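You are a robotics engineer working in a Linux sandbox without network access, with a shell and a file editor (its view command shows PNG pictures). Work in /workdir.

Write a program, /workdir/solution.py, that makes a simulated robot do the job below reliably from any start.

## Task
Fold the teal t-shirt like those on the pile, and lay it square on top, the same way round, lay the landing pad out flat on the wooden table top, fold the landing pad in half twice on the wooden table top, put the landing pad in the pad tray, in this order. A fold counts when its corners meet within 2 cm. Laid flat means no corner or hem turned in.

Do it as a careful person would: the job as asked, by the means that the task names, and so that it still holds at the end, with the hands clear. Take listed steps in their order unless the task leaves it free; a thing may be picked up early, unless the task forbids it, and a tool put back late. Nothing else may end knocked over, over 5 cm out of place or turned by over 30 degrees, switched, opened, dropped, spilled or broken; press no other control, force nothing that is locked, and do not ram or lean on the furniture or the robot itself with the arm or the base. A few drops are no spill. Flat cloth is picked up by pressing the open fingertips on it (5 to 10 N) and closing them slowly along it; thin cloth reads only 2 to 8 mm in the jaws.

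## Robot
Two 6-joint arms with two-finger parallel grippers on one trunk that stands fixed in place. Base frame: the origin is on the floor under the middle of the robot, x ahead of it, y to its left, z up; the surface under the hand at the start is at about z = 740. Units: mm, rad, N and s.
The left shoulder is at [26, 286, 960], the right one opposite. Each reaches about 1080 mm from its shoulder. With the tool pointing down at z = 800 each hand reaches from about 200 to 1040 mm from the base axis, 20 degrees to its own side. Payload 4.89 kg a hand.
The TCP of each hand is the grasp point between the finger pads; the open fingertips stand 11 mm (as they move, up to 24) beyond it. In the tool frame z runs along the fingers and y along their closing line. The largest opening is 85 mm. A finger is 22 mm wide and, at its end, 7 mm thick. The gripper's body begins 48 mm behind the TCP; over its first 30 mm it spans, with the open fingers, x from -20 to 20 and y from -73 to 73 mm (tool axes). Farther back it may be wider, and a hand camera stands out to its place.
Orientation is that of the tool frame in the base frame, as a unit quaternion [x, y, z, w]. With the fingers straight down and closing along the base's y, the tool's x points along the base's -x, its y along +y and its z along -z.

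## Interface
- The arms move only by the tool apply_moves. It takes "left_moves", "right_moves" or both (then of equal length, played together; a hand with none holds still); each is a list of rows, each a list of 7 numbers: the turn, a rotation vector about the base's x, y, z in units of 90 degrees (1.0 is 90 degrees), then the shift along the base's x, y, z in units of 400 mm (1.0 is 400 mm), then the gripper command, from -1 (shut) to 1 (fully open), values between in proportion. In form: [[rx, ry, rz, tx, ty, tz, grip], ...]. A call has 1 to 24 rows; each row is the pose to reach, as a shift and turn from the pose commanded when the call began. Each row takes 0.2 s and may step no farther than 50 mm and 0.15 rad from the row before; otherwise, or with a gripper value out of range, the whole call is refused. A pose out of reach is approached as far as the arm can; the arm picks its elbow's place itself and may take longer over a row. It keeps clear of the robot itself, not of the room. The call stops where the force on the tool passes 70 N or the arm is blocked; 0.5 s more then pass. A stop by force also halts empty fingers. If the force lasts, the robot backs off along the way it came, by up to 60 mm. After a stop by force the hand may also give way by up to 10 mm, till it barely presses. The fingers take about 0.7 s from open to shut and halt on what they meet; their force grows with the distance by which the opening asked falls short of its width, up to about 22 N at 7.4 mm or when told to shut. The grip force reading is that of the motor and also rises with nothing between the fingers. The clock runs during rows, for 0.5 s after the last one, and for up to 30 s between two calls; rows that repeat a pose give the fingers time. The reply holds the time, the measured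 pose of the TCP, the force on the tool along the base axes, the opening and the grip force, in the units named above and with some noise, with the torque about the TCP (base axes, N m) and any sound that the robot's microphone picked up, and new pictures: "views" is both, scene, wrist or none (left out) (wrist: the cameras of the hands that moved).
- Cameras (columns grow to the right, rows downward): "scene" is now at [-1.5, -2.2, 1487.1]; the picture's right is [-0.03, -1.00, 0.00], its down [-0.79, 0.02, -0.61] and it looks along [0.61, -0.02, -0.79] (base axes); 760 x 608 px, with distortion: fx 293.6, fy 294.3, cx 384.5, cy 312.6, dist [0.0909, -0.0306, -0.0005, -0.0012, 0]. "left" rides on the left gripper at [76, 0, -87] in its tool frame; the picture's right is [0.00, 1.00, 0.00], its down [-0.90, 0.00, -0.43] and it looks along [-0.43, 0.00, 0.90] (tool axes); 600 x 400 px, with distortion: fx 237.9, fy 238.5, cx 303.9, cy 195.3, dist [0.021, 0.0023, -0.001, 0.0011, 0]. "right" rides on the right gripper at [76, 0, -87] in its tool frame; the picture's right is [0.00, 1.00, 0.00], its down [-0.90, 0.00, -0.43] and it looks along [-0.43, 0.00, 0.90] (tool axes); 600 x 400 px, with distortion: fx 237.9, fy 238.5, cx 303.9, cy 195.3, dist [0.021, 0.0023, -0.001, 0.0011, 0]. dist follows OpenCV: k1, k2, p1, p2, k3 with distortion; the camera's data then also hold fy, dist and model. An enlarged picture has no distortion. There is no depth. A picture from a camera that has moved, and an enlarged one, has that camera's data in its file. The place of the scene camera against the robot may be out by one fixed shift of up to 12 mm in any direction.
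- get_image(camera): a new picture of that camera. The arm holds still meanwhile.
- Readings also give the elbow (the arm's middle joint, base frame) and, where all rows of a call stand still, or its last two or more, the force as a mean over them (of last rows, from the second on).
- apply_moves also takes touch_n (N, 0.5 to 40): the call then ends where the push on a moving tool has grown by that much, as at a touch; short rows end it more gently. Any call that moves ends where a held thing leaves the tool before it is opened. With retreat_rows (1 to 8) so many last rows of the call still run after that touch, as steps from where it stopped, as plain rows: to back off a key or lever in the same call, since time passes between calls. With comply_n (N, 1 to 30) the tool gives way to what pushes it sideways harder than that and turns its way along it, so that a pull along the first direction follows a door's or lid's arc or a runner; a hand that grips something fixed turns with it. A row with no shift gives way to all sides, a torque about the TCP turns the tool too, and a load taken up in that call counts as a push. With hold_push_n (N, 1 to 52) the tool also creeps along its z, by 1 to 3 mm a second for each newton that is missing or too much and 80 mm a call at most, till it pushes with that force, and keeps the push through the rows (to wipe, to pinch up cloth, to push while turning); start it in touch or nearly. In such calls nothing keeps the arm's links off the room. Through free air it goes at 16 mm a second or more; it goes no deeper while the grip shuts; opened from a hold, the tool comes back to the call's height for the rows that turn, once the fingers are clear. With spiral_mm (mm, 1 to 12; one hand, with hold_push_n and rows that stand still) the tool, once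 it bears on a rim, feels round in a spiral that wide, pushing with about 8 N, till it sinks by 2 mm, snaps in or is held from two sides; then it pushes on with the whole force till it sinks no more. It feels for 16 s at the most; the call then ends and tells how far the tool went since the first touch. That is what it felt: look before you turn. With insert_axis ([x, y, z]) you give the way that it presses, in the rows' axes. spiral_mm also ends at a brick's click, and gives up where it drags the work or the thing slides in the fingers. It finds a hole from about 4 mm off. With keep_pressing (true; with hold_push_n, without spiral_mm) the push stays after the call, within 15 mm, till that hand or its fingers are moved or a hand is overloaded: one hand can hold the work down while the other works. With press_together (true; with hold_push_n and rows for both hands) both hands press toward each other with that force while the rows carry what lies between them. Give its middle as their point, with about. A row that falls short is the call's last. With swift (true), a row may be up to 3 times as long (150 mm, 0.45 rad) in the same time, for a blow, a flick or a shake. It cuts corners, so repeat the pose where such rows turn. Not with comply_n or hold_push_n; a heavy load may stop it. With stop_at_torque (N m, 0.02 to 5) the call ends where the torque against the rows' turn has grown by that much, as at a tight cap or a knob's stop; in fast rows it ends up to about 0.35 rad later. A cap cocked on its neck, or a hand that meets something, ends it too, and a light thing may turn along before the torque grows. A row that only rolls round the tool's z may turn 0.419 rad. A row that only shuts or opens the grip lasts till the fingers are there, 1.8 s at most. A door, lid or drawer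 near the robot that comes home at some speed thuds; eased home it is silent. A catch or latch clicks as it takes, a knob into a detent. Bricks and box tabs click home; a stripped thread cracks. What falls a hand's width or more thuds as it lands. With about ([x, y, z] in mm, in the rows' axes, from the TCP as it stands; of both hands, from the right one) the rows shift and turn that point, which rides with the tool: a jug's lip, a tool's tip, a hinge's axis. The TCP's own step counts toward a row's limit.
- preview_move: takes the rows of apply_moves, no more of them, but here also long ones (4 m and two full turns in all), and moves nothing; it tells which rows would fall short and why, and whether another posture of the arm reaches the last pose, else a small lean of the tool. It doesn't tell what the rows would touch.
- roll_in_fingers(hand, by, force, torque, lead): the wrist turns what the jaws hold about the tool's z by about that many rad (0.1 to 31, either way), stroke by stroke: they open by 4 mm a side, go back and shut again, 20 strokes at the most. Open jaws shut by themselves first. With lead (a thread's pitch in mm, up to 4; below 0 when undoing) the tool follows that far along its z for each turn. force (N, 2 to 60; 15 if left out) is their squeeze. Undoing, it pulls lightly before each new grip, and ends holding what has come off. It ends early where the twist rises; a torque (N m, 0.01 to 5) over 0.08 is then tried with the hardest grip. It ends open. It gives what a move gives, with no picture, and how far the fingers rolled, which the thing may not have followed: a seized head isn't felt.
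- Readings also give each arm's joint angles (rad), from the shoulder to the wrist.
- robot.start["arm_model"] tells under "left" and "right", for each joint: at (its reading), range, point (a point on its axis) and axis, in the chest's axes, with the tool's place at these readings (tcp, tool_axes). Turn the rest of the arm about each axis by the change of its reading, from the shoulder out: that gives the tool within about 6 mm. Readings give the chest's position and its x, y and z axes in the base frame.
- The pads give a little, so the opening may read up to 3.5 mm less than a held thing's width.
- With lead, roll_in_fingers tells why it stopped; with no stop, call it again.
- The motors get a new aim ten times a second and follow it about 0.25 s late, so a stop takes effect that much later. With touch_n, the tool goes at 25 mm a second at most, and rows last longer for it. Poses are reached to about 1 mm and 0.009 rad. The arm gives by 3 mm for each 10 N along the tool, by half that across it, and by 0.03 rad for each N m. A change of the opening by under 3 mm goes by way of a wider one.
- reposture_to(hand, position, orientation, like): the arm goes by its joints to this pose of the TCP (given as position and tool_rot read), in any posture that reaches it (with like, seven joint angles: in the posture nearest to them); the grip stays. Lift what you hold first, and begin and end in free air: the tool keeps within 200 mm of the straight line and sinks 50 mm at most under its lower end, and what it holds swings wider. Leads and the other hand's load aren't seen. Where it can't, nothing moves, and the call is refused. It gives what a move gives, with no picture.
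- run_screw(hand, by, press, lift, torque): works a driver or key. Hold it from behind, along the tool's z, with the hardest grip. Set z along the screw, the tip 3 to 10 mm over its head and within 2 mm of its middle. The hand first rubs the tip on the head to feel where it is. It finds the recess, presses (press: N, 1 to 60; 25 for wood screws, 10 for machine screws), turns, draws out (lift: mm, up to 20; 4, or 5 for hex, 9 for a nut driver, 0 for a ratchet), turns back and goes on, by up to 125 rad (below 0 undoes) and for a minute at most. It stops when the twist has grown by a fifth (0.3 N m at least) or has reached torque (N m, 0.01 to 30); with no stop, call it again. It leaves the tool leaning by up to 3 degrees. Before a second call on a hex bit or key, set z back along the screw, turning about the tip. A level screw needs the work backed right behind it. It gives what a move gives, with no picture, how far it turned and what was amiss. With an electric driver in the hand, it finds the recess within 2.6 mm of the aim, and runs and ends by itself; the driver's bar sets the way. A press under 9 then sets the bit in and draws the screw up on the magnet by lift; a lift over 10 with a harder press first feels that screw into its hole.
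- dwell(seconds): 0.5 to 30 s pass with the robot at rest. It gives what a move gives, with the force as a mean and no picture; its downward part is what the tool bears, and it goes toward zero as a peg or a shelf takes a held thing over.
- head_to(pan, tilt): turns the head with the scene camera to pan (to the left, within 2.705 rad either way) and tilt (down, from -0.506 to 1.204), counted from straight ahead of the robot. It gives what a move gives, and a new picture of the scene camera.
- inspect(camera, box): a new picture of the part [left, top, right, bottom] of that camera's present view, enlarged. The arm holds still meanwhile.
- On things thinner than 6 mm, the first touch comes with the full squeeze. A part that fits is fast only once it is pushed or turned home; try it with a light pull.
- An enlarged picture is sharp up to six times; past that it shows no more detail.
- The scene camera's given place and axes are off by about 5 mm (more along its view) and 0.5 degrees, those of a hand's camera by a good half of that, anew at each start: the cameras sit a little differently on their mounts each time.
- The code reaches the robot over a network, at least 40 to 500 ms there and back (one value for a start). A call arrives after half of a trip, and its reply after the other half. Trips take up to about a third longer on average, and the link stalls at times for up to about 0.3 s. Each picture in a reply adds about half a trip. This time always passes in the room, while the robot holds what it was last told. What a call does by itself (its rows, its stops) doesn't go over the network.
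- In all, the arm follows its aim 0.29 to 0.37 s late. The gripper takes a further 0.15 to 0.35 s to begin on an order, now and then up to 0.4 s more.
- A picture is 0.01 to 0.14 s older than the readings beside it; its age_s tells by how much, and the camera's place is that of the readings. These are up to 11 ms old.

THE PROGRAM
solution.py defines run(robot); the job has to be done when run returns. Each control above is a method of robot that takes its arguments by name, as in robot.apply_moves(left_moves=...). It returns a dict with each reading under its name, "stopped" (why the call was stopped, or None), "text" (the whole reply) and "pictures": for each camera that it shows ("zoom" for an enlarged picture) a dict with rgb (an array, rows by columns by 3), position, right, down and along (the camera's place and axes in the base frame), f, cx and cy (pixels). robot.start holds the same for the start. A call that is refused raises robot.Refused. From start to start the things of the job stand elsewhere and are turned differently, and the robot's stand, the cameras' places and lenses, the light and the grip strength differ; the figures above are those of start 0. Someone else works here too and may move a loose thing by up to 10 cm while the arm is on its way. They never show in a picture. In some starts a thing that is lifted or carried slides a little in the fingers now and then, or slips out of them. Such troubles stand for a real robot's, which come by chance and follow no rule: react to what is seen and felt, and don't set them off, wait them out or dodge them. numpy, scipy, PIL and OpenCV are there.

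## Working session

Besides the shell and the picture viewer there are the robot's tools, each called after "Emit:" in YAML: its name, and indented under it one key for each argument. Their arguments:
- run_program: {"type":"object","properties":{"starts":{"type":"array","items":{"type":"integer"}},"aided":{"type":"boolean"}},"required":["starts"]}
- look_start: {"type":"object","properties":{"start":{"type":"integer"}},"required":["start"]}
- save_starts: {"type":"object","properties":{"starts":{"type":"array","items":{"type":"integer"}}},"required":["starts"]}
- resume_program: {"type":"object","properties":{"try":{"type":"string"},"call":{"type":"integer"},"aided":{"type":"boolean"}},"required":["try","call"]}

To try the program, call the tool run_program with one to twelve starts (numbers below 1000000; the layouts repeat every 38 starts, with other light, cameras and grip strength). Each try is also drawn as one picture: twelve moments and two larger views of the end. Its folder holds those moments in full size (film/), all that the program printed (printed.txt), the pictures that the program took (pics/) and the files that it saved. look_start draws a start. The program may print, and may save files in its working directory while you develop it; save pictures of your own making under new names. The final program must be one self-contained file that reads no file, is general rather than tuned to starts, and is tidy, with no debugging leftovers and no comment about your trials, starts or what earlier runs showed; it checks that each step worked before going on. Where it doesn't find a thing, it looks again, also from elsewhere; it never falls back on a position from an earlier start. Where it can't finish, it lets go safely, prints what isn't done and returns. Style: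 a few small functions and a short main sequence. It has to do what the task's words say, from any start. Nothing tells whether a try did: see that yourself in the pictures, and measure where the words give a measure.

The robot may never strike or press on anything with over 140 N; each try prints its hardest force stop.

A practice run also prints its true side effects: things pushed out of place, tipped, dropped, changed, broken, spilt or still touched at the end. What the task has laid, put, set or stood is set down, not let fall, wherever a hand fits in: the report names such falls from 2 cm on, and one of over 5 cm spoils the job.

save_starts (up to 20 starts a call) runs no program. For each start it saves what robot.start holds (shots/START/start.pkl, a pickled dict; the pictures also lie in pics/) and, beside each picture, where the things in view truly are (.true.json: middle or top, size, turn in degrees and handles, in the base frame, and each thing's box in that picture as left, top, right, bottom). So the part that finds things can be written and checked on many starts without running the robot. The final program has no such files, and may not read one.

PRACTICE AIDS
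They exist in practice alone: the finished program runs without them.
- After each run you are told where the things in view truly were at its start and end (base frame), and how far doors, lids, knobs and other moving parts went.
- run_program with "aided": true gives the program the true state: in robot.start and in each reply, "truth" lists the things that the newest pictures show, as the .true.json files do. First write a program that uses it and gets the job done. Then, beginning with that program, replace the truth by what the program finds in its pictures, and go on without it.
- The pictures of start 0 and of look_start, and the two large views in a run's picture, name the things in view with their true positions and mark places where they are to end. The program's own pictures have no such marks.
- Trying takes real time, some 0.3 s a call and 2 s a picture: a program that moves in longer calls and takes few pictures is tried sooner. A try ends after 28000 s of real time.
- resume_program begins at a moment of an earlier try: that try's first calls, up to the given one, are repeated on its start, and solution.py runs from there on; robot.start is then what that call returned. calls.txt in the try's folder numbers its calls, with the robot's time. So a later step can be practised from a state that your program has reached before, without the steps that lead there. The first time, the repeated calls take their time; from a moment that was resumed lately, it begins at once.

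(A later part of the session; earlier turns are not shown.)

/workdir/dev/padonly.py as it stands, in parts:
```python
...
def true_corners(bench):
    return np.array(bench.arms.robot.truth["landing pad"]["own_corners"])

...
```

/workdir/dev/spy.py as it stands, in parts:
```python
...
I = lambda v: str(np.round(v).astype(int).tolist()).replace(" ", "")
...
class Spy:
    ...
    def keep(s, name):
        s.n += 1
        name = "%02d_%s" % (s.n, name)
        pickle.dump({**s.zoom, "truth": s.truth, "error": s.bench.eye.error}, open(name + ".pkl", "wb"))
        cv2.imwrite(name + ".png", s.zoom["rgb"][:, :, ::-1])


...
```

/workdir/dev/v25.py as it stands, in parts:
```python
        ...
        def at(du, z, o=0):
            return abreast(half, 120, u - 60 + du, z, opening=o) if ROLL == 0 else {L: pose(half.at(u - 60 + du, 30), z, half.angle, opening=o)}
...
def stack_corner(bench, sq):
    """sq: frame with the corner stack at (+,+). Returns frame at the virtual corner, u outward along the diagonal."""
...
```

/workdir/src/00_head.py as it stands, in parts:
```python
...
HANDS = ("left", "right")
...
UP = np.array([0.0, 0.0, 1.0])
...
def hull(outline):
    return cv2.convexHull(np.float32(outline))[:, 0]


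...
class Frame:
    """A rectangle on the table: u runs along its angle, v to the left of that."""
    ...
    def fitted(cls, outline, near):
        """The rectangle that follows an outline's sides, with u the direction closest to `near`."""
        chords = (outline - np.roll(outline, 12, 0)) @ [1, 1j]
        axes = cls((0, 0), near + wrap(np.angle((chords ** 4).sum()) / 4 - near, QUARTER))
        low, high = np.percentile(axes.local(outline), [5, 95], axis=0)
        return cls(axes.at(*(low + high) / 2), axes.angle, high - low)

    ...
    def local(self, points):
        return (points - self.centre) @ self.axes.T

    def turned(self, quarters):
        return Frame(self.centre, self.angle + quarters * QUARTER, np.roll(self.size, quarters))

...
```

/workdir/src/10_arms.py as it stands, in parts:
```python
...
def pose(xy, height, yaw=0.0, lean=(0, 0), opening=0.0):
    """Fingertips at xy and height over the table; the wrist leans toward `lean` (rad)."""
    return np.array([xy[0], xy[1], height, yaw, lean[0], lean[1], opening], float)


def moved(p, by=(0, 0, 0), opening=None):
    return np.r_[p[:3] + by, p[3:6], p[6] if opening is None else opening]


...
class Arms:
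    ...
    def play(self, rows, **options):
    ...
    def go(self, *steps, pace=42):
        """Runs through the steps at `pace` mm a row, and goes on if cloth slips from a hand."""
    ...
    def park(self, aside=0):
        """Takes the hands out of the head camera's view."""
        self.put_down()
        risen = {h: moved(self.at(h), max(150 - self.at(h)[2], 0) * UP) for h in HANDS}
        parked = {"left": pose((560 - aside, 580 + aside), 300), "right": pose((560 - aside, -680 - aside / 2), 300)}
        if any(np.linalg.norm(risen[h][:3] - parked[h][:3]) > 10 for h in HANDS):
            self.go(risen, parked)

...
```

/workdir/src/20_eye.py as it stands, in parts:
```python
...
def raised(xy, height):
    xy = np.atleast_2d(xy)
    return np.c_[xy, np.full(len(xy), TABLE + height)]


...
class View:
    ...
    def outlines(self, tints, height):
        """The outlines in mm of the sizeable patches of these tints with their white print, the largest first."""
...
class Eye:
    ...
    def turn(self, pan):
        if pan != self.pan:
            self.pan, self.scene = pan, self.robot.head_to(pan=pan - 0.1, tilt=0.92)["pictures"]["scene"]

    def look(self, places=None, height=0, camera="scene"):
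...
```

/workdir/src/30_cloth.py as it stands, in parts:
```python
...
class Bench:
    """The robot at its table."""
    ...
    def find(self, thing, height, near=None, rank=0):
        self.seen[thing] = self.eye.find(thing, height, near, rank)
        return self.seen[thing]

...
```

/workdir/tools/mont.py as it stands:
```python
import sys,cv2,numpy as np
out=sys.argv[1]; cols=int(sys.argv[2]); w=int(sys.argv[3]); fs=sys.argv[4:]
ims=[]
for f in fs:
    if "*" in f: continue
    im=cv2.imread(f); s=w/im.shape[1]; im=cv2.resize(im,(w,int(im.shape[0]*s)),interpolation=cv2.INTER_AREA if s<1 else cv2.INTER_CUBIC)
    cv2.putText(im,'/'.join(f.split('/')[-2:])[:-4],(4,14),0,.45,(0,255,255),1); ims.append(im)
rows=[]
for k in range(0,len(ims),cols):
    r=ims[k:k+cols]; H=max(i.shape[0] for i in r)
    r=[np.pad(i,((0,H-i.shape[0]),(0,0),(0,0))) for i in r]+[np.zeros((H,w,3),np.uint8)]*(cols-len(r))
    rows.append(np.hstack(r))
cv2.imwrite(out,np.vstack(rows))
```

```bash
cd /workdir && cat dev/spy.py dev/once.py dev/padonly.py dev/v25.py; cat tools/build.sh tools/steps.sh
```

```text
import pickle, time, sys, os, re, traceback
T0 = time.time()
STD = ("time_s", "left_", "right_", "chest", "head", "left joints", "right joints", "stops so far")
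np.set_printoptions(suppress=True, precision=2, linewidth=200)
I = lambda v: str(np.round(v).astype(int).tolist()).replace(" ", "")
_m = re.search(r"start(\d+)", os.getcwd()); K = int(_m.group(1)) if _m else 0


class Spy:
    def __init__(s, robot):
        s.r = robot; s.start = robot.start; s.Refused = robot.Refused; s.truth = {}; s.n = 0; s.calls = 0; s.last = robot.start; s.zoom = None
        sys.stdout = open("log.txt", "w", buffering=1)
        s.note(robot.start)

    def note(s, r):
        t = r.get("truth") or []
        for o in t if isinstance(t, list) else t.get("things", []):
            if o["name"].startswith("folded") and o["centre"][2] < 760: continue
            s.truth.setdefault(o["name"], {}).update(o)
            old = s.truth.get("_" + o["name"])
            if "corners" in o and (old is None or np.abs(np.array(old) - o["own_corners"]).max() > 2):
                s.truth["_" + o["name"]] = o["own_corners"]
                print("    TRUE", o["name"][:4], str([o["own_corners"], o.get("neck"), o["top_z"], o["lies_open"]]).replace(".0,", ",").replace(".0]", "]").replace(" ", ""))

    def __getattr__(s, name):
        def call(**kw):
            r = getattr(s.r, name)(**kw)
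            s.calls += 1
            if name == "apply_moves":
                s.last = r
                for l in r["text"].split("\n"):
                    if not l.startswith(STD): print("   ! call", s.calls, l[:200])
                s.say("   hold" if "hold_push_n" in kw else "      ")
            s.zoom = r.get("pictures", {}).get("zoom", s.zoom)
            s.note(r)
            return r
        return call

    def say(s, tag=""):
        L = s.last
        print(tag, "#%d t=%.0f w=%.0f" % (s.calls, L["time_s"], time.time() - T0), *["%s %s F%s o%.1f g%.0f" % (h[0], I(L[h + "_position"]), I(L[h + "_wrist_force"]), L[h + "_opening"], L[h + "_grip_force"]) for h in HANDS])

    def keep(s, name):
        s.n += 1
        name = "%02d_%s" % (s.n, name)
        pickle.dump({**s.zoom, "truth": s.truth, "error": s.bench.eye.error}, open(name + ".pkl", "wb"))
        cv2.imwrite(name + ".png", s.zoom["rgb"][:, :, ::-1])


FITS = []
_fitted = Frame.fitted.__func__
def _fit(cls, outline, near):
    FITS.append(_fitted(cls, outline, near)); return FITS[-1]
Frame.fitted = classmethod(_fit)


def watched(step):
    def inner(bench, *a, **k):
        s = bench.arms.robot; s.bench = bench; name = step.__name__; verdict = "ok"
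        print("BEGIN", name, "#%d" % s.calls)
        try:
            return step(bench, *a, **k)
        except Exception as e:
            verdict = "FAIL " + str(e); raise
        finally:
            s.keep(name); f = FITS[-1] if FITS else Frame((0, 0), 0); t = ""
            shirt = name in SHIRT_STEPS
            o = s.truth.get("teal t-shirt" if shirt else "landing pad")
            if o and name != "survey":
                c3 = np.array(o["own_corners"]); c = f.local(c3[:, :2])
                if shirt: t = "corners %s neck %s" % (I(c), I(f.local(o["neck"][:2])))
                elif name == "lay_flat": t = "sides " + I(np.linalg.norm(c - np.roll(c, 1, 0), axis=1))
                elif name == "fold_once": t = "pairs %s %s max %.0f" % (I(c[0] - c[3]), I(c[1] - c[2]), np.sort(np.linalg.norm(c3[:, None] - c3, axis=2))[:, 1].max())
                else: t = "corners %s max %.0f" % (I(c - c.mean(0)), np.linalg.norm(c3[:, None] - c3, axis=2).max())
                t += " top %d open %.2f" % (o["top_z"] - 740, o["lies_open"])
            if o and name in ("survey", "stack"): t += " pile " + I(f.local(s.truth["folded teal t-shirt"]["centre"][:2]))
            print("STEP", name, "t=%.0f" % s.last["time_s"], I(f.centre), "%.2f" % f.angle, "size", I(f.size), t, verdict)
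    inner.__name__ = step.__name__
    return inner


SHIRT_STEPS = ("survey", "fold_sides", "fold_across", "stack")
for _n in SHIRT_STEPS + ("lay_flat", "fold_once", "fold_again", "put_in_tray"): globals()[_n] = watched(globals()[_n])
_run = run
def run(robot):
    _run(Spy(robot))

_attempt = attempt
def attempt(tries, step, bench, *known):
    return _attempt({"fold_pad": 1, "lay_flat": 3}.get(step.__name__, 2), step, bench, *known)
_require = require
def require(condition, otherwise):
    if not condition and any(w in str(otherwise) for w in ("do not meet", "not folded", "not square", "not inside")): return print("WAIVED", otherwise)
    _require(condition, otherwise)

def dump(bench):
    a = bench.arms
    o = bench.find("t-shirt", 3); c = o.mean(0); p = bench.seen["pile"].mean(0)
    a.go({"right": pose(c, 100, 0, opening=48)}, {"right": pose(c, 0, 0, opening=48)})
    now = a.at("right"); a.play([{"right": moved(now, opening=x)} for x in (48, 0, 0)], hold_push_n=7.5)
    a.go({"right": pose(c + (0, -100), 330)}, {"right": pose(p + (0, -200), 330)}, {"right": pose(p + (0, -200), 300, opening=60)}, pace=46)
    del bench.seen["t-shirt"]

def snap(bench, name, places, height=10):
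    bench.eye.look(places, height); bench.arms.robot.keep(name)

def run(robot):
    bench = Bench(Spy(robot))
    try:
        survey(bench); dump(bench); trial(bench)
    except Exception as e:
        print("Gave up", traceback.format_exc()[-600:] if not isinstance(e, Failed) else e)

STARTS = [76, 78, 79, 80, 83, 84, 85, 86, 88, 89, 92, 98]
VAR = STARTS.index(K) if K in STARTS else 0

def hand_snap(bench, name, hands=HANDS, box=(100, 30, 500, 330)):
    for h in hands:
        bench.eye.robot.inspect(camera=h, box=list(box)); bench.arms.robot.keep(name + "_" + h)

def true_corners(bench):
    return np.array(bench.arms.robot.truth["landing pad"]["own_corners"])

def best_yaw(hand, xy, yaw):
    pan = arm_shape(hand, pose(xy, 0))[1]
    return pan + wrap(yaw - pan, np.pi)

def corner_grip(outline, frame, d):
    u = frame.local(outline)[:, 0].max() - d
    return frame.at(u, frame.edges(outline, u).mean())

_lf = lay_flat
def lay_flat(bench):
    try: return _lf(bench)
    except Failed as e:
        if "flat" in str(e) and bench.arms.robot.truth["landing pad"]["lies_open"] > .975: return FITS[-1]
        raise

ROLL = 2
ALIGN = VAR % 3
GU = (-3, 0)[VAR // 3 % 2]
SIDEWAYS = (0, -14)[VAR // 6]
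PUSH = (14, 26)[VAR % 2]
TOWV = 14
WAY = [(-150, 210, 0), (-85, 160, 0), (-10, 85, 0.3), (75, 11, .6)]
L = "left"

def pairs(bench, f, tag):
    bench.eye.look(f.rim()); c = f.local(true_corners(bench)[:, :2]); print("STEP pairs", tag, I(c[0] - c[3]), I(c[1] - c[2]), "bottom", I(c[2:, 0]))

def fold_once(bench, flat):
    a = bench.arms
    left, right = flat.edges(bench.seen["pad"], -3) - (17, -17)
    bench.take("pad", flat.at(-5, left), flat.at(1, right))
    laid = bench.lay("pad", [Frame((560, 30), -0.7, (PAD_SIDE / 2, PAD_SIDE))], [WAY[0]] * 3)
    half = between(*(a.at(h)[:2] for h in HANDS))[1]
    a.go(*[abreast(Frame(laid.at(0, k), laid.angle), half, *p) for p, k in zip(WAY[1:], (0, -12, -25))], pace=18)
    if ROLL == 3:
        f = Frame(laid.at(0, -25), laid.angle)
        a.go(abreast(f, half, 85, 9, .85), pace=8)
        a.go(abreast(f, half, 85, 15, .85, opening=14), pace=8)
    a.let_go(26 if ROLL < 3 else 14)
    return Frame.fitted(bench.find("pad", 5), laid.angle)

def roll(bench, half):
    a = bench.arms; u = half.size[0] / 2
    pairs(bench, half, "before")
    if ROLL in (0, 1):
        def at(du, z, o=0):
            return abreast(half, 120, u - 60 + du, z, opening=o) if ROLL == 0 else {L: pose(half.at(u - 60 + du, 30), z, half.angle, opening=o)}
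        bench.pinch("pad", at(0, 3, 46))
        a.go(at(0, 10), at(18, 10), at(18, 4), pace=6)
        a.let_go(46)
    else:
        a.go(abreast(half, 150, u - 35, 120), abreast(half, 150, u - 35, 6), pace=30)
        h2 = Frame(half.at(0, SIDEWAYS), half.angle); a.go(abreast(h2, 150, u + 5, 6), abreast(h2, 150, u + 15, 50), pace=6)
    out = Frame.fitted(bench.find("pad", 5), half.angle)
    pairs(bench, half, "after")
    return out

def strip(bench, edge):
    view = bench.eye.look(camera="left"); bench.arms.robot.keep("strip")
    places = [edge.at(u, v) for u in range(-35, 36, 5) for v in np.arange(-50, 30, 0.5)]
    low, top = (80 * view.share(t, places, 2) - 50 for t in (["face", "back", "grey"], ["face", "grey"]))
    print("STEP strip low %.1f top %.1f" % (low, top))
    return low, top


def fold_again(bench, half):
    a = bench.arms; LEAN = 0.12
    tray = Frame.fitted(bench.find("tray", 25), QUARTER / 2)
    wishes = [Frame(side.at(-310), side.angle, (PAD_SIDE / 2, PAD_SIDE / 2)) for side in map(tray.turned, (-1, 0, 1))]
    f = half.lengthwise()
    left, right = f.edges(bench.seen["pad"], 0)
    c = f.local(true_corners(bench)[:, :2]); print("STEP strip centres top %.1f bottom %.1f" % (c[:2, 0].mean(), c[2:, 0].mean()))
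    edge = Frame(f.at(c[2:, 0].mean() + GU, left), f.angle)
    def heel(v, z): return pose(edge.at(0, v - 11 * np.cos(LEAN)), z + 11 * np.sin(LEAN), f.angle - QUARTER, LEAN * f.axes[1], 56)
    a.go({L: heel(0, 130)}, {L: heel(-20, 60)})
    low, top = strip(bench, edge)
    gl = heel(min(top + 8, low - 3), 2)
    line, w = between(gl[:2], f.at(0, right + 6))
    def both(fr, w, *p):
        s = abreast(fr, w, *p); s[L][4:6] += (LEAN - .2) * fr.axes[1]; return s
    g = abreast(line, w, 0, 4, opening=56); g[L] = gl
    bench.pinch("pad", g)
    hand_snap(bench, "pinched", [L], (220, 100, 400, 250))
    a.go(*[both(line, w, 0, 60)] * 3)
    hand_snap(bench, "ridge", [L]); print("STEP ridge o", a.opening(L), a.opening("right"))
    steps = lambda fr: [both(fr, w, *p) for p in WAY]
    laid = bench.room("pad", wishes, steps)
    s = steps(laid)
    a.go(both(line, w, 0, 215), s[0], s[0], s[0], pace=25)
    hand_snap(bench, "hang", [L])
    a.go(*s[1:], pace=17)
    a.let_go(26)
    return Frame.fitted(bench.find("pad", 10), laid.angle)

def turned_to(xy, yaw, spare=2.6):
    pan = arm_shape(L, pose(xy, 0))[1]
    return pan + (wrap(yaw - pan) if abs(wrap(yaw - pan)) < spare else wrap(yaw - pan, np.pi))

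def stack_corner(bench, sq):
    """sq: frame with the corner stack at (+,+). Returns frame at the virtual corner, u outward along the diagonal."""
    a = bench.arms
    d = Frame(sq.at(95, 95), sq.angle + QUARTER / 2)
    yaw = turned_to(d.centre, d.angle + np.pi)
    a.go({L: pose(d.at(-15), 130, yaw, opening=80)})
    o = bench.eye.look(camera=L).outlines(COLOURS["pad"], 4)[0]; a.robot.keep("over")
    tip = o[np.argmax(d.local(o)[:, 0])]
    near = sq.local(o[np.linalg.norm(o - tip, axis=1) < 45])
    x = Frame(sq.at(*near.max(0)), d.angle)
    x = Frame(x.at(x.local(tip)[0]), d.angle)
    print("corner (out, tangential)", I(x.local(true_corners(bench)[:, :2])))
    return x, yaw



def squeeze(bench, pack):
    a = bench.arms; wide = 84
    x, yaw = stack_corner(bench, pack.turned(1))
    p = x.at(-31 if ALIGN else -24)
    a.go({L: pose(p, 50, yaw, opening=wide)}, {L: pose(p, 3 - 13 * (wide / 85) ** 2.3, yaw, opening=wide)}, pace=25)
    now = a.at(L)
    a.play([{L: moved(now, 13 * ((wide / 85) ** 2.3 - (o / 85) ** 2.3) * UP, o)} for o in np.interp(range(-2, 10), (0, 7), (wide, 0 if ALIGN else 16))], hold_push_n=4)
    if ALIGN:
        a.play([{L: moved(a.at(L), 1.5 * UP)}] * 3)
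        if ALIGN == 1: a.go({L: pose(p, 30, yaw)}, {L: pose(x.at(10), 30, yaw)}, {L: pose(x.at(25), 3, yaw)}, pace=12)
        else: a.go({L: pose(x.at(-45), 85, yaw)}, {L: pose(x.at(-15), 3, yaw)}, pace=14)
        hand_snap(bench, "shut", [L]); print("STEP squeeze o", a.opening(L))
    a.go({L: moved(a.at(L), 3 * UP, 30)}, {L: moved(a.at(L), 15 * UP, 50)}, {L: moved(a.at(L), 50 * UP, 50)}, pace=10)
    return Frame.fitted(bench.find("pad", 10), pack.angle)

def put_in_tray(bench, pack):
    a = bench.arms
    pad = bench.seen["pad"]
    tray = Frame.fitted(bench.find("tray", 25), pack.angle)
    u = pack.turned(-1).edges(pad, -TOWV)[0]
    p = pack.at(u - 10, TOWV); yaw = best_yaw(L, p, pack.angle + QUARTER)
    bench.pinch("pad", {L: pose(p, 8, yaw, opening=52)}, -24 * pack.axes[0])
    p = a.at(L)[:2]
    loc = pack.local(pad); s = loc[np.argmax(loc @ (-1, 1))] - pack.local(p)
    goal = Frame(tray.at(0, TOWV + 5), tray.angle); y2 = yaw + goal.angle - pack.angle
    a.go({L: pose(p, 50, yaw)}, {L: pose(goal.at(-170), 75, y2)}, {L: pose(goal.at(-70), 70, y2)}, {L: pose(goal.at(25), 45, y2)}, {L: pose(goal.at(75), 12, y2)}, pace=16)
    snap(bench, "carry", tray.rim(), 30)
    c = tray.local(true_corners(bench)[:, :2]); print("STEP put before", I(c), "s", I(s))
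    a.go({L: pose(tray.at(*np.multiply((-1, 1), 126 + PUSH) - s), 9, y2)}, pace=8)
    snap(bench, "jog", tray.rim(), 30)
    c = tray.local(true_corners(bench)[:, :2]); print("STEP put jogged", I(c), I(true_corners(bench)[:, 2] - 744))
    a.let_go(26)
    return Frame.fitted(bench.find("pad", 14), tray.angle)

def trial(bench):
    print("VAR align", ALIGN, "u", GU, "sideways", SIDEWAYS, "push", PUSH)
    bench.eye.confirm = lambda *a: None
    pack = watched(fold_again)(bench, watched(roll)(bench, watched(fold_once)(bench, attempt(3, lay_flat, bench))))
    _require(np.ptp(true_corners(bench), axis=0).max() < 70, "inner dropped")
    for _ in range(1 if ALIGN else 2): pack = watched(squeeze)(bench, pack)
    watched(put_in_tray)(bench, pack)
#!/bin/sh
cd /workdir && cat src/*.py "$@" > solution.py && python3 -m py_compile solution.py && wc -l solution.py
#!/bin/sh
# steps.sh RUN [pattern]
cd /workdir; for d in runs/$1_*; do echo "== ${d#*start} L$(( ${d#*start} % 38 ))"; grep -E "^(STEP (${2:-.})|WAIVED|VAR|Gave|   !)" $d/log.txt | sed -E 's/^STEP //; s/t=[0-9]+ \[[-0-9,]*\] //; s/ ok$//; s/; the commanded.*//' | cut -c1-170; done
```

```bash
cd /workdir
ls runs | tail -14; tools/steps.sh 025 'fold|put|squ|strip|ridge|pairs' | head -150; ls runs/025_start80
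```

```text
024_start92
024_start98
025_start76
025_start78
025_start79
025_start80
025_start83
025_start84
025_start85
025_start86
025_start88
025_start89
025_start92
025_start98
== 76 L0
VAR align 0 u -3 sideways 0 push 14
fold_once -0.73 size [197,386] pairs [-12,8] [-6,2] max 14 top 19 open 0.53
pairs before [-12,8] [-6,2] bottom [-85,-84]
pairs after [0,13] [-5,5] bottom [-85,-82]
strip centres top 8.1 bottom -0.8
strip low -3.2 top -12.3
ridge o 4.9 3.3
fold_again 0.17 size [204,190] corners [[-5,4],[16,10],[-5,-8],[-5,-6]] max 28 top 39 open 0.27
squeeze 0.16 size [200,190] corners [[-8,-1],[13,10],[-3,-5],[-3,-5]] max 24 top 35 open 0.27
squeeze 0.15 size [198,187] corners [[-4,3],[6,3],[-1,-5],[-1,-1]] max 33 top 35 open 0.25
put before [[-94,115],[-65,113],[-93,103],[-94,107]] s [-165,68]
put jogged [[-124,109],[-115,115],[-125,94],[-124,96]] [1,9,17,16]
put_in_tray 0.24 size [194,189] corners [[-3,6],[11,11],[-4,-10],[-4,-8]] max 28 top 42 open 0.26
== 78 L2
VAR align 1 u -3 sideways 0 push 26
fold_once -0.73 size [196,386] pairs [-17,9] [-6,5] max 19 top 20 open 0.54
pairs before [-17,9] [-6,5] bottom [-84,-78]
pairs after [-1,13] [-2,9] bottom [-84,-77]
strip centres top 8.3 bottom -2.4
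strip low -4.2 top -15.5
ridge o 2.5 1.6
fold_again 0.41 size [237,256] corners [[1,87],[35,99],[-53,-147],[17,-39]] max 261 top 47 open 0.33
Gave up inner dropped
== 79 L3
VAR align 2 u -3 sideways 0 push 14
fold_once -0.72 size [196,387] pairs [-13,10] [-5,5] max 16 top 19 open 0.54
pairs before [-13,10] [-5,5] bottom [-85,-83]
pairs after [-5,12] [-4,6] bottom [-85,-83]
strip centres top 6.8 bottom -1.9
strip low -3.0 top -11.6
ridge o 2.4 2.7
fold_again 0.19 size [250,219] corners [[1,60],[51,72],[-58,-53],[6,-79]] max 166 top 33 open 0.32
Gave up inner dropped
== 80 L4
VAR align 0 u 0 sideways 0 push 26
   ! call 32 stopped in row 7 (left hand): the force on the tool passed its limit at 70 N (the readings are from after the stop)
fold_once -0.73 size [197,383] pairs [-17,6] [-16,4] max 18 top 20 open 0.54
pairs before [-17,6] [-16,4] bottom [-76,-79]
pairs after [-2,10] [-4,9] bottom [-79,-41]
strip centres top 8.6 bottom -0.3
strip low -5.7 top -16.5
ridge o 4.9 3.3
fold_again 0.48 size [207,199] corners [[-1,-3],[16,16],[-9,-8],[-6,-4]] max 35 top 39 open 0.27
squeeze 0.50 size [195,193] corners [[0,-6],[10,13],[-6,-5],[-4,-2]] max 26 top 39 open 0.25
squeeze 0.53 size [194,191] corners [[3,-1],[5,9],[-6,-2],[-2,-6]] max 20 top 47 open 0.23
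put before [[-92,104],[-67,114],[-91,96],[-93,101]] s [-137,71]
put jogged [[-128,117],[-128,126],[-129,108],[-128,113]] [2,3,13,4]
put_in_tray 0.55 size [152,182] corners [[0,1],[1,9],[-1,-7],[0,-3]] max 19 top 47 open 0.20
== 83 L7
VAR align 1 u 0 sideways 0 push 14
fold_once -0.73 size [197,387] pairs [-17,7] [-6,3] max 19 top 20 open 0.53
pairs before [-17,7] [-6,3] bottom [-85,-80]
pairs after [1,13] [-5,9] bottom [-85,-78]
strip centres top 9.3 bottom -1.6
strip low -1.7 top -14.1
ridge o 5.3 3.5
fold_again 0.08 size [202,189] corners [[-9,1],[20,19],[-5,-11],[-6,-8]] max 39 top 44 open 0.27
squeeze o 4.4
squeeze 0.09 size [194,187] corners [[-6,1],[5,5],[1,-4],[0,-2]] max 22 top 25 open 0.26
put before [[-108,86],[-81,95],[-102,76],[-103,82]] s [-163,72]
put jogged [[-123,82],[-124,93],[-123,70],[-124,78]] [2,32,14,7]
put_in_tray 0.38 size [190,191] corners [[1,2],[3,11],[-3,-10],[-1,-3]] max 30 top 35 open 0.25
== 84 L8
VAR align 2 u 0 sideways 0 push 26
fold_once -0.72 size [197,388] pairs [-11,11] [-10,3] max 16 top 19 open 0.53
pairs before [-11,11] [-10,3] bottom [-81,-85]
pairs after [-1,14] [-5,5] bottom [-81,-85]
strip centres top 7.5 bottom -1.8
strip low -3.0 top -11.1
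ridge o 5.1 3.7
fold_again 1.32 size [193,210] corners [[-5,4],[14,5],[-7,-7],[-2,-2]] max 24 top 36 open 0.27
squeeze o 6.4
squeeze 1.16 size [192,180] corners [[-5,0],[1,4],[-5,0],[9,-4]] max 16 top 46 open 0.22
put before [[-104,82],[-87,85],[-86,82],[-89,79]] s [-158,60]
put jogged [[-128,76],[-129,80],[-128,77],[-128,76]] [1,13,11,2]
put_in_tray 1.66 size [183,196] corners [[-1,0],[1,2],[0,-1],[-1,-1]] max 12 top 44 open 0.22
== 85 L9
VAR align 0 u -3 sideways -14 push 14
fold_once -0.73 size [197,388] pairs [-11,12] [-7,3] max 16 top 18 open 0.54
pairs before [-11,12] [-7,3] bottom [-84,-86]
pairs after [3,13] [-6,10] bottom [-84,-58]
strip centres top 8.9 bottom -2.6
strip low -3.6 top -14.9
ridge o 2.4 4.4
fold_again 0.01 size [245,231] corners [[10,67],[37,82],[-55,-65],[9,-84]] max 173 top 37 open 0.33
Gave up inner dropped
== 86 L10
VAR align 1 u -3 sideways -14 push 26
fold_once -0.73 size [196,387] pairs [-16,7] [-7,2] max 18 top 20 open 0.53
pairs before [-16,7] [-7,2] bottom [-83,-80]
pairs after [-1,12] [-6,5] bottom [-83,-78]
strip centres top 8.4 bottom -0.1
strip low -1.4 top -10.6
ridge o 2.8 4.8
fold_again 0.05 size [228,222] corners [[-4,74],[26,85],[-45,-77],[23,-82]] max 177 top 44 open 0.32
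Gave up inner dropped
== 88 L12
VAR align 2 u -3 sideways -14 push 14
fold_once -0.72 size [196,388] pairs [-11,11] [-5,3] max 15 top 18 open 0.54
pairs before [-11,11] [-5,3] bottom [-85,-85]
pairs after [4,13] [-6,11] bottom [-86,-65]
strip centres top 9.2 bottom -2.8
strip low -1.2 top -13.2
ridge o 2.5 3.1
fold_again 0.10 size [251,231] corners [[11,62],[41,78],[-54,-40],[2,-100]] max 183 top 40 open 0.33
Gave up inner dropped
== 89 L13
VAR align 0 u 0 sideways -14 push 26
fold_once -0.72 size [196,386] pairs [-11,12] [-5,3] max 16 top 18 open 0.54
pairs before [-11,12] [-5,3] bottom [-86,-85]
pairs after [-4,14] [-5,4] bottom [-86,-85]
strip centres top 8.5 bottom -0.2
strip low -3.1 top -9.0
ridge o 5.2 4.1
fold_again -0.27 size [202,192] corners [[7,16],[6,5],[-12,-15],[-1,-7]] max 36 top 35 open 0.27
squeeze -0.29 size [194,191] corners [[2,9],[3,2],[-5,-7],[0,-5]] max 23 top 33 open 0.26
squeeze -0.29 size [194,194] corners [[2,9],[-1,3],[-6,-6],[5,-6]] max 23 top 33 open 0.26
put before [[-97,105],[-74,105],[-94,85],[-96,89]] s [-139,85]
put jogged [[-122,106],[-141,104],[-122,89],[-122,92]] [1,59,8,5]
put_in_tray -0.12 size [153,210] corners [[4,7],[-9,9],[2,-10],[3,-6]] max 61 top 65 open 0.21
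== 92 L16
VAR align 1 u 0 sideways -14 push 14
fold_once -0.73 size [195,387] pairs [-10,11] [-6,4] max 15 top 18 open 0.54
pairs before [-10,11] [-6,4] bottom [-84,-84]
pairs after [-6,12] [-5,5] bottom [-84,-84]
strip centres top 8.5 bottom 0.1
strip low -1.0 top -7.9
ridge o 3.4 3.8
fold_again 0.20 size [197,190] corners [[10,-2],[3,15],[-7,-9],[-5,-4]] max 27 top 44 open 0.26
squeeze o 6.7
squeeze 0.20 size [184,181] corners [[9,0],[-5,8],[-3,-4],[-1,-3]] max 24 top 40 open 0.23
put before [[-86,118],[-63,122],[-86,107],[-90,109]] s [-138,81]
put jogged [[-118,118],[-116,123],[-120,107],[-118,110]] [6,40,10,6]
put_in_tray 0.29 size [150,189] corners [[1,4],[1,9],[-2,-8],[0,-4]] max 36 top 45 open 0.22
== 98 L22
VAR align 2 u 0 sideways -14 push 26
fold_once -0.72 size [196,390] pairs [-13,11] [-6,7] max 17 top 20 open 0.54
pairs before [-13,11] [-6,7] bottom [-87,-84]
pairs after [0,15] [-6,11] bottom [-87,-72]
strip centres top 8.3 bottom -4.4
strip low -2.1 top -13.3
ridge o 4.6 4.0
fold_again 0.65 size [208,195] corners [[-13,-5],[17,11],[0,-4],[-4,-2]] max 33 top 33 open 0.28
squeeze o 6.4
squeeze 0.56 size [196,174] corners [[2,6],[5,4],[-5,-4],[-2,-7]] max 31 top 47 open 0.21
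put before [[-123,78],[-70,99],[-95,78],[-103,78]] s [-156,67]
put jogged [[-131,79],[-132,108],[-140,77],[-145,75]] [1,39,53,54]
put_in_tray 0.79 size [181,196] corners [[6,-7],[9,21],[-4,-7],[-11,-8]] max 55 top 57 open 0.24
01_survey.pkl
01_survey.png
02_lay_flat.pkl
02_lay_flat.png
03_lay_flat.pkl
03_lay_flat.png
04_fold_once.pkl
04_fold_once.png
05_roll.pkl
05_roll.png
06_strip.pkl
06_strip.png
07_pinched_left.pkl
07_pinched_left.png
08_ridge_left.pkl
08_ridge_left.png
09_hang_left.pkl
09_hang_left.png
10_fold_again.pkl
10_fold_again.png
11_over.pkl
11_over.png
12_squeeze.pkl
12_squeeze.png
13_over.pkl
13_over.png
14_squeeze.pkl
14_squeeze.png
15_carry.pkl
15_carry.png
16_jog.pkl
16_jog.png
17_put_in_tray.pkl
17_put_in_tray.png
calls.txt
film
film.png
log.txt
pics
printed.txt
solution.py
```

```bash
cd /workdir && python3 - <<'E'
import json,glob
f=sorted(glob.glob('shots/0/*true.json')+glob.glob('shots/0/pics/*true.json'))
print(f)
print(json.dumps(json.load(open([x for x in f if 'scene' in x][0])))[:3500])
E
tail -30 runs/025_start80/printed.txt
```

```text
['shots/0/pics/000_left.true.json', 'shots/0/pics/000_right.true.json', 'shots/0/pics/000_scene.true.json']
{"time_s": 0.0, "things": [{"name": "teal t-shirt", "centre": [606.0, -300.0, 742.0], "corners": [[375.0, -133.0, 742.0], [375.0, -467.0, 742.0], [721.0, -552.0, 743.0], [721.0, -48.0, 743.0]], "top_z": 748.0, "own_corners": [[375.0, -133.0, 742.0], [375.0, -467.0, 742.0], [721.0, -552.0, 743.0], [721.0, -48.0, 743.0]], "lies_open": 1.0, "neck": [809.0, -300.0, 742.0], "box": [395, 260, 552, 373]}, {"name": "landing pad", "centre": [520.0, 118.0, 741.0], "corners": [[302.0, 285.0, 731.0], [355.0, -93.0, 741.0], [729.0, -45.0, 744.0], [675.0, 334.0, 741.0]], "top_z": 748.0, "own_corners": [[302.0, 285.0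, 731.0], [355.0, -93.0, 741.0], [729.0, -45.0, 744.0], [675.0, 334.0, 741.0]], "lies_open": 1.0, "box": [277, 281, 418, 404]}, {"name": "wooden table top", "top": [705.0, -300.0, 740.0], "size": [1580.0, 730.0], "yaw": -90.0}, {"name": "pad tray", "top": [910.0, 336.0, 744.0], "size": [257.0, 257.0], "yaw": -171.0}, {"name": "folded teal t-shirt", "centre": [545.0, -705.0, 771.0], "size": [189.0, 229.0, 21.0], "yaw": -89.0, "tilt": 0, "foot_top_z": [761.0, 782.0], "box": [573, 285, 663, 346]}, {"name": "folded teal t-shirt", "centre": [555.0, -701.0, 750.0], "size": [189.0, 229.0, 21.0], "yaw": -91.0, "tilt": 0, "foot_top_z": [738.0, 762.0], "box": [568, 290, 647, 348]}]}
```

```bash
cd /workdir && python3 tools/mont.py my/m.png 6 330 $(for s in 76 80 83 84 89 92 98; do ls runs/025_start$s/*fold_again.png; ls runs/025_start$s/*over.png | head -1;  ls runs/025_start$s/*squeeze.png | tail -1; ls runs/025_start$s/*carry.png runs/025_start$s/*jog.png runs/025_start$s/*put_in_tray.png; done)
```

```text
(no output)
```

View /workdir/my/m.png

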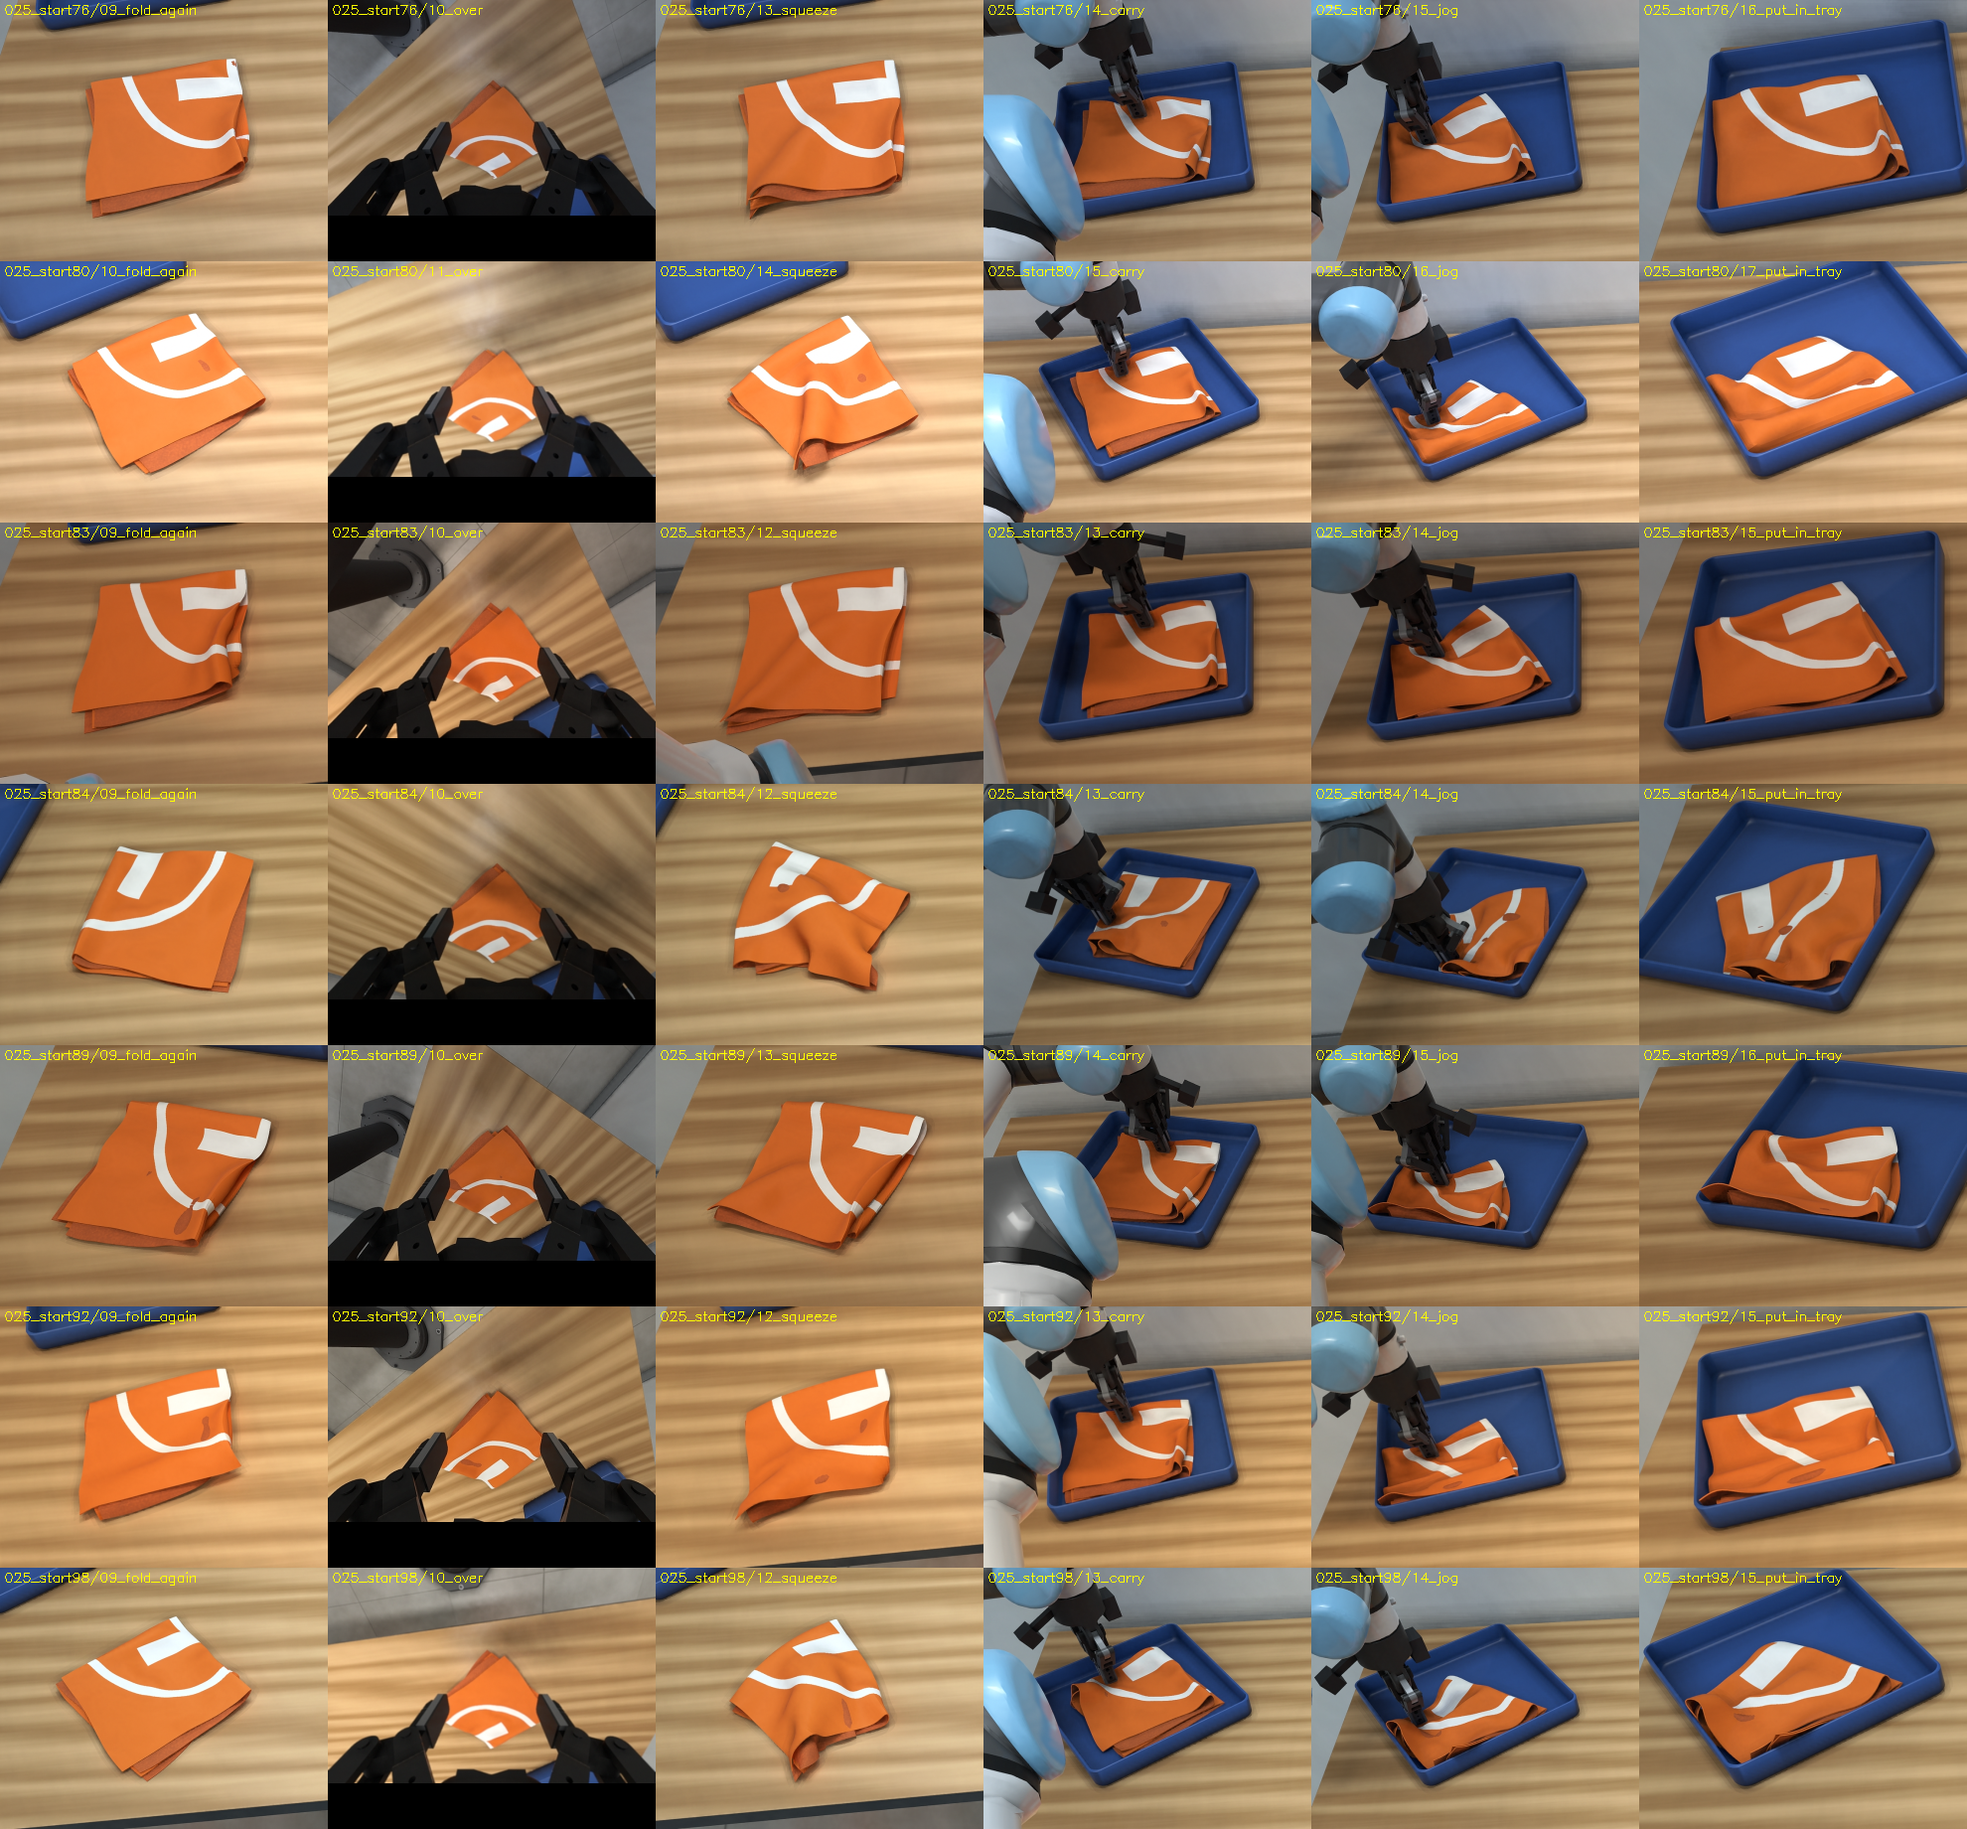

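```bash
cd /workdir && grep -n "BEGIN" runs/025_start83/log.txt; grep -A8 "STEP ridge" runs/025_start83/log.txt | cut -c1-220; sed -n 75,100p runs/025_start83/calls.txt | cut -c1-100; grep -c . runs/025_start83/calls.txt; tail -5 runs/025_start83/log.txt | cut -c1-200; nproc; ls runs | grep -v start | head
```

```text
3:BEGIN survey #0
19:BEGIN lay_flat #26
46:BEGIN fold_once #45
67:BEGIN roll #60
76:BEGIN fold_again #68
100:BEGIN squeeze #89
115:BEGIN put_in_tray #100
STEP ridge o 5.3 3.5
       #80 t=167 w=635 l [312,432,974] F[-1,0,0] o5.3 g4 r [336,256,975] F[0,0,0] o3.5 g25
    TRUE land [[[316,424,760],[293,441,800],[303,412,772],[312,419,768]],None,969,0.08]
       #81 t=168 w=644 l [318,433,974] F[0,0,-1] o5.3 g4 r [335,256,974] F[1,0,1] o3.5 g24
    TRUE land [[[323,428,761],[297,444,802],[308,415,773],[320,422,769]],None,968,0.07]
    TRUE land [[[327,429,761],[304,445,802],[312,416,773],[323,422,769]],None,967,0.07]
       #83 t=173 w=686 l [556,458,770] F[-2,0,0] o5.3 g5 r [569,279,770] F[0,0,1] o3.5 g25
    TRUE land [[[362,434,741],[390,454,741],[367,422,744],[366,425,743]],None,785,0.26]
       #84 t=175 w=692 l [556,458,770] F[0,1,2] o26.4 g0 r [569,280,771] F[0,1,2] o25.5 g0
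75 157.2 s apply_moves
76 158.7 s apply_moves
77 158.9 s inspect
78 160.7 s apply_moves
79 160.9 s inspect
80 166.8 s apply_moves
81 168.0 s apply_moves
82 168.3 s inspect
83 173.1 s apply_moves
84 174.8 s apply_moves
85 176.2 s apply_moves
86 182.6 s apply_moves
87 184.8 s apply_moves
88 185.0 s inspect
89 185.4 s inspect
90 188.0 s apply_moves
91 188.2 s inspect
92 190.7 s apply_moves
93 195.8 s apply_moves
94 197.2 s apply_moves
95 200.1 s apply_moves
96 200.3 s inspect
97 202.7 s apply_moves
98 205.6 s apply_moves
99 205.8 s inspect
100 206.2 s inspect
116
STEP put jogged [[-123,82],[-124,93],[-123,70],[-124,78]] [2,32,14,7]
       #112 t=231 w=844 l [798,466,772] F[0,1,1] o26.1 g0 r [560,-681,1060] F[0,0,0] o0.0 g20
       #113 t=233 w=848 l [799,466,814] F[0,0,0] o26.1 g0 r [560,-681,1060] F[0,0,0] o0.0 g21
       #114 t=237 w=853 l [560,578,1064] F[0,0,0] o0.0 g15 r [559,-682,1064] F[0,0,0] o0.0 g20
STEP put_in_tray t=237 [756,413] 0.38 size [190,191] corners [[1,2],[3,11],[-3,-10],[-1,-3]] max 30 top 35 open 0.25 ok
2
```

```bash
cd /workdir && cat > tools/errs.py <<'E'
import sys,glob,pickle,numpy as np
out={}
for d in sorted(glob.glob('/workdir/runs/*_start*')):
    f=glob.glob(d+'/01_survey.pkl')
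    if f and int(d.split('/')[-1][:3])>=25:
        out[int(d.split('start')[1].split('_')[0])]=np.round(pickle.load(open(f[0],'rb'))['error'],5).tolist()
open('/workdir/dev/errs.py','w').write('\nERRS = %r\n'%out)
E
python3 tools/errs.py
cat > dev/res.py <<'E'

def run(robot):
    robot.start.setdefault("pictures", {})
    for h in HANDS: robot.start["pictures"].setdefault(h, {"rgb": np.zeros((400, 600, 3))})
    bench = Bench(Spy(robot)); bench.arms.robot.bench = bench
    bench.eye.error = np.array(ERRS[K])
    try:
        bench.arms.park(); bench.eye.turn(0)
        bench.table = hull(np.vstack(bench.eye.look().outlines(["wood"], 0)))
        resumed(bench)
    except Exception as e:
        print("Gave up", traceback.format_exc()[-600:] if not isinstance(e, Failed) else e)
E
cat > dev/v26.py <<'E'

def report(bench, f, tag):
    c = true_corners(bench); l = f.local(c[:, :2])
    print("STEP", tag, I(l), "z", I(c[:, 2] - 740), "max %.0f" % np.linalg.norm(c[:, None] - c, axis=2).max(), "top", bench.arms.robot.truth["landing pad"]["top_z"] - 740)

def slide(bench, x, yaw, start, by, push, name):
    a = bench.arms
    p = x.at(*start)
    a.go({L: pose(p, 40, yaw)}, {L: pose(p, 12, yaw)}, pace=30)
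    now = a.at(L); d = np.array(by) @ x.axes
    a.play([{L: moved(now, np.r_[d * k, 0])} for k in (0,) * 6 + tuple(np.linspace(0, 1, 7)) + (1,)], hold_push_n=push)
    print("STEP height %.1f" % a.at(L)[2], a.state["left_wrist_force"])
    a.go({L: moved(a.at(L), 30 * UP)}, {L: pose(x.at(-15), 130, yaw, opening=80)}, pace=30)
    bench.eye.look(camera=L); a.robot.keep(name); report(bench, x, name)

def resumed(bench):
    pack = Frame.fitted(bench.find("pad", 10), 0.1)
    x, yaw = stack_corner(bench, pack.turned(1)); report(bench, x, "start")
    for i, push in enumerate((2, 2, 4)):
        c = x.local(true_corners(bench)[:, :2])
        by = c[[0, 2, 3]].mean(0) - c[1]
        print("STEP by", I(by))
        if np.linalg.norm(by) < 6: by = np.array([0, -20])
        slide(bench, x, yaw, c[1] - (35, 0), by, push, "slide%d" % i)
E
tools/build.sh dev/spy.py dev/once.py dev/padonly.py dev/v25.py dev/errs.py dev/res.py dev/v26.py
```

```text
1026 solution.py
```

Emit:
resume_program:
  try: "025_start83"
  call: 86
  aided: true

```text
start 83: the program ran to its end; ended at 214 s after 19 calls; force stops 0; side effects: none; picture: runs/026_start83/film.png
truly, at the start (base frame, mm): teal t-shirt middle [556.0, -200.0, 742.0], its own corners (two of the hem, then the upper outer ends) [[325.0, -33.0, 742.0], [325.0, -366.0, 742.0], [671.0, -452.0, 743.0], [671.0, 52.0, 743.0]], the middle of its top edge [759.0, -200.0, 742.0], 100% lying open; landing pad middle [432.0, 218.0, 739.0], its own corners [[259.0, 431.0, 727.0], [267.0, 52.0, 686.0], [598.0, 13.0, 749.0], [631.0, 393.0, 741.0]], 99% lying open; wooden table top top [655.0, -200.0, 740.0], turned -90.0 degrees; pad tray top [787.0, 396.0, 744.0], turned 6.0 degrees; pad tray middle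 [787.0, 396.0, 757.0], turned 6.0 degrees
truly, at the end (base frame, mm): teal t-shirt middle [489.0, -826.0, 777.0], its own corners (two of the hem, then the upper outer ends) [[423.0, -799.0, 742.0], [412.0, -893.0, 742.0], [484.0, -891.0, 741.0], [487.0, -781.0, 741.0]], the middle of its top edge [525.0, -885.0, 745.0], 18% lying open; landing pad middle [454.0, 341.0, 745.0], its own corners [[328.0, 379.0, 741.0], [343.0, 398.0, 742.0], [336.0, 369.0, 744.0], [334.0, 371.0, 743.0]], 27% lying open; wooden table top top [655.0, -200.0, 740.0], turned -90.0 degrees; pad tray top [787.0, 396.0, 744.0], turned 6.0 degrees; folded teal t-shirt middle [495.0, -605.0, 771.0], turned -89.0 degrees; folded teal t-shirt middle [505.0, -601.0, 750.0], turned -91.0 degrees; pad tray middle [787.0, 396.0, 757.0], turned 6.0 degrees
```

```bash
cd /workdir; d=$(ls -d runs/* | tail -1); echo $d; grep -E "STEP|Gave|   !" $d/log.txt | cut -c1-200
```

```text
runs/026_start83
STEP start [[0,14],[-8,-19],[-12,20],[-9,18]] z [1,1,4,3] max 39 top 44.0
STEP by [1,36]
STEP height 5.5 [-0.2, 0.1, 2.0]
STEP slide0 [[-1,23],[-7,-6],[-12,28],[-9,26]] z [1,2,4,3] max 34 top 44.0
STEP by [0,31]
STEP height 5.5 [0.2, 0.4, 1.3]
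STEP slide1 [[-3,48],[-6,24],[-15,52],[-13,51]] z [1,2,4,3] max 30 top 39.0
STEP by [-5,27]
STEP height 4.8 [0.6, 1.0, 3.7]
STEP slide2 [[-10,78],[-9,54],[-22,80],[-19,80]] z [1,2,4,3] max 30 top 36.0
```

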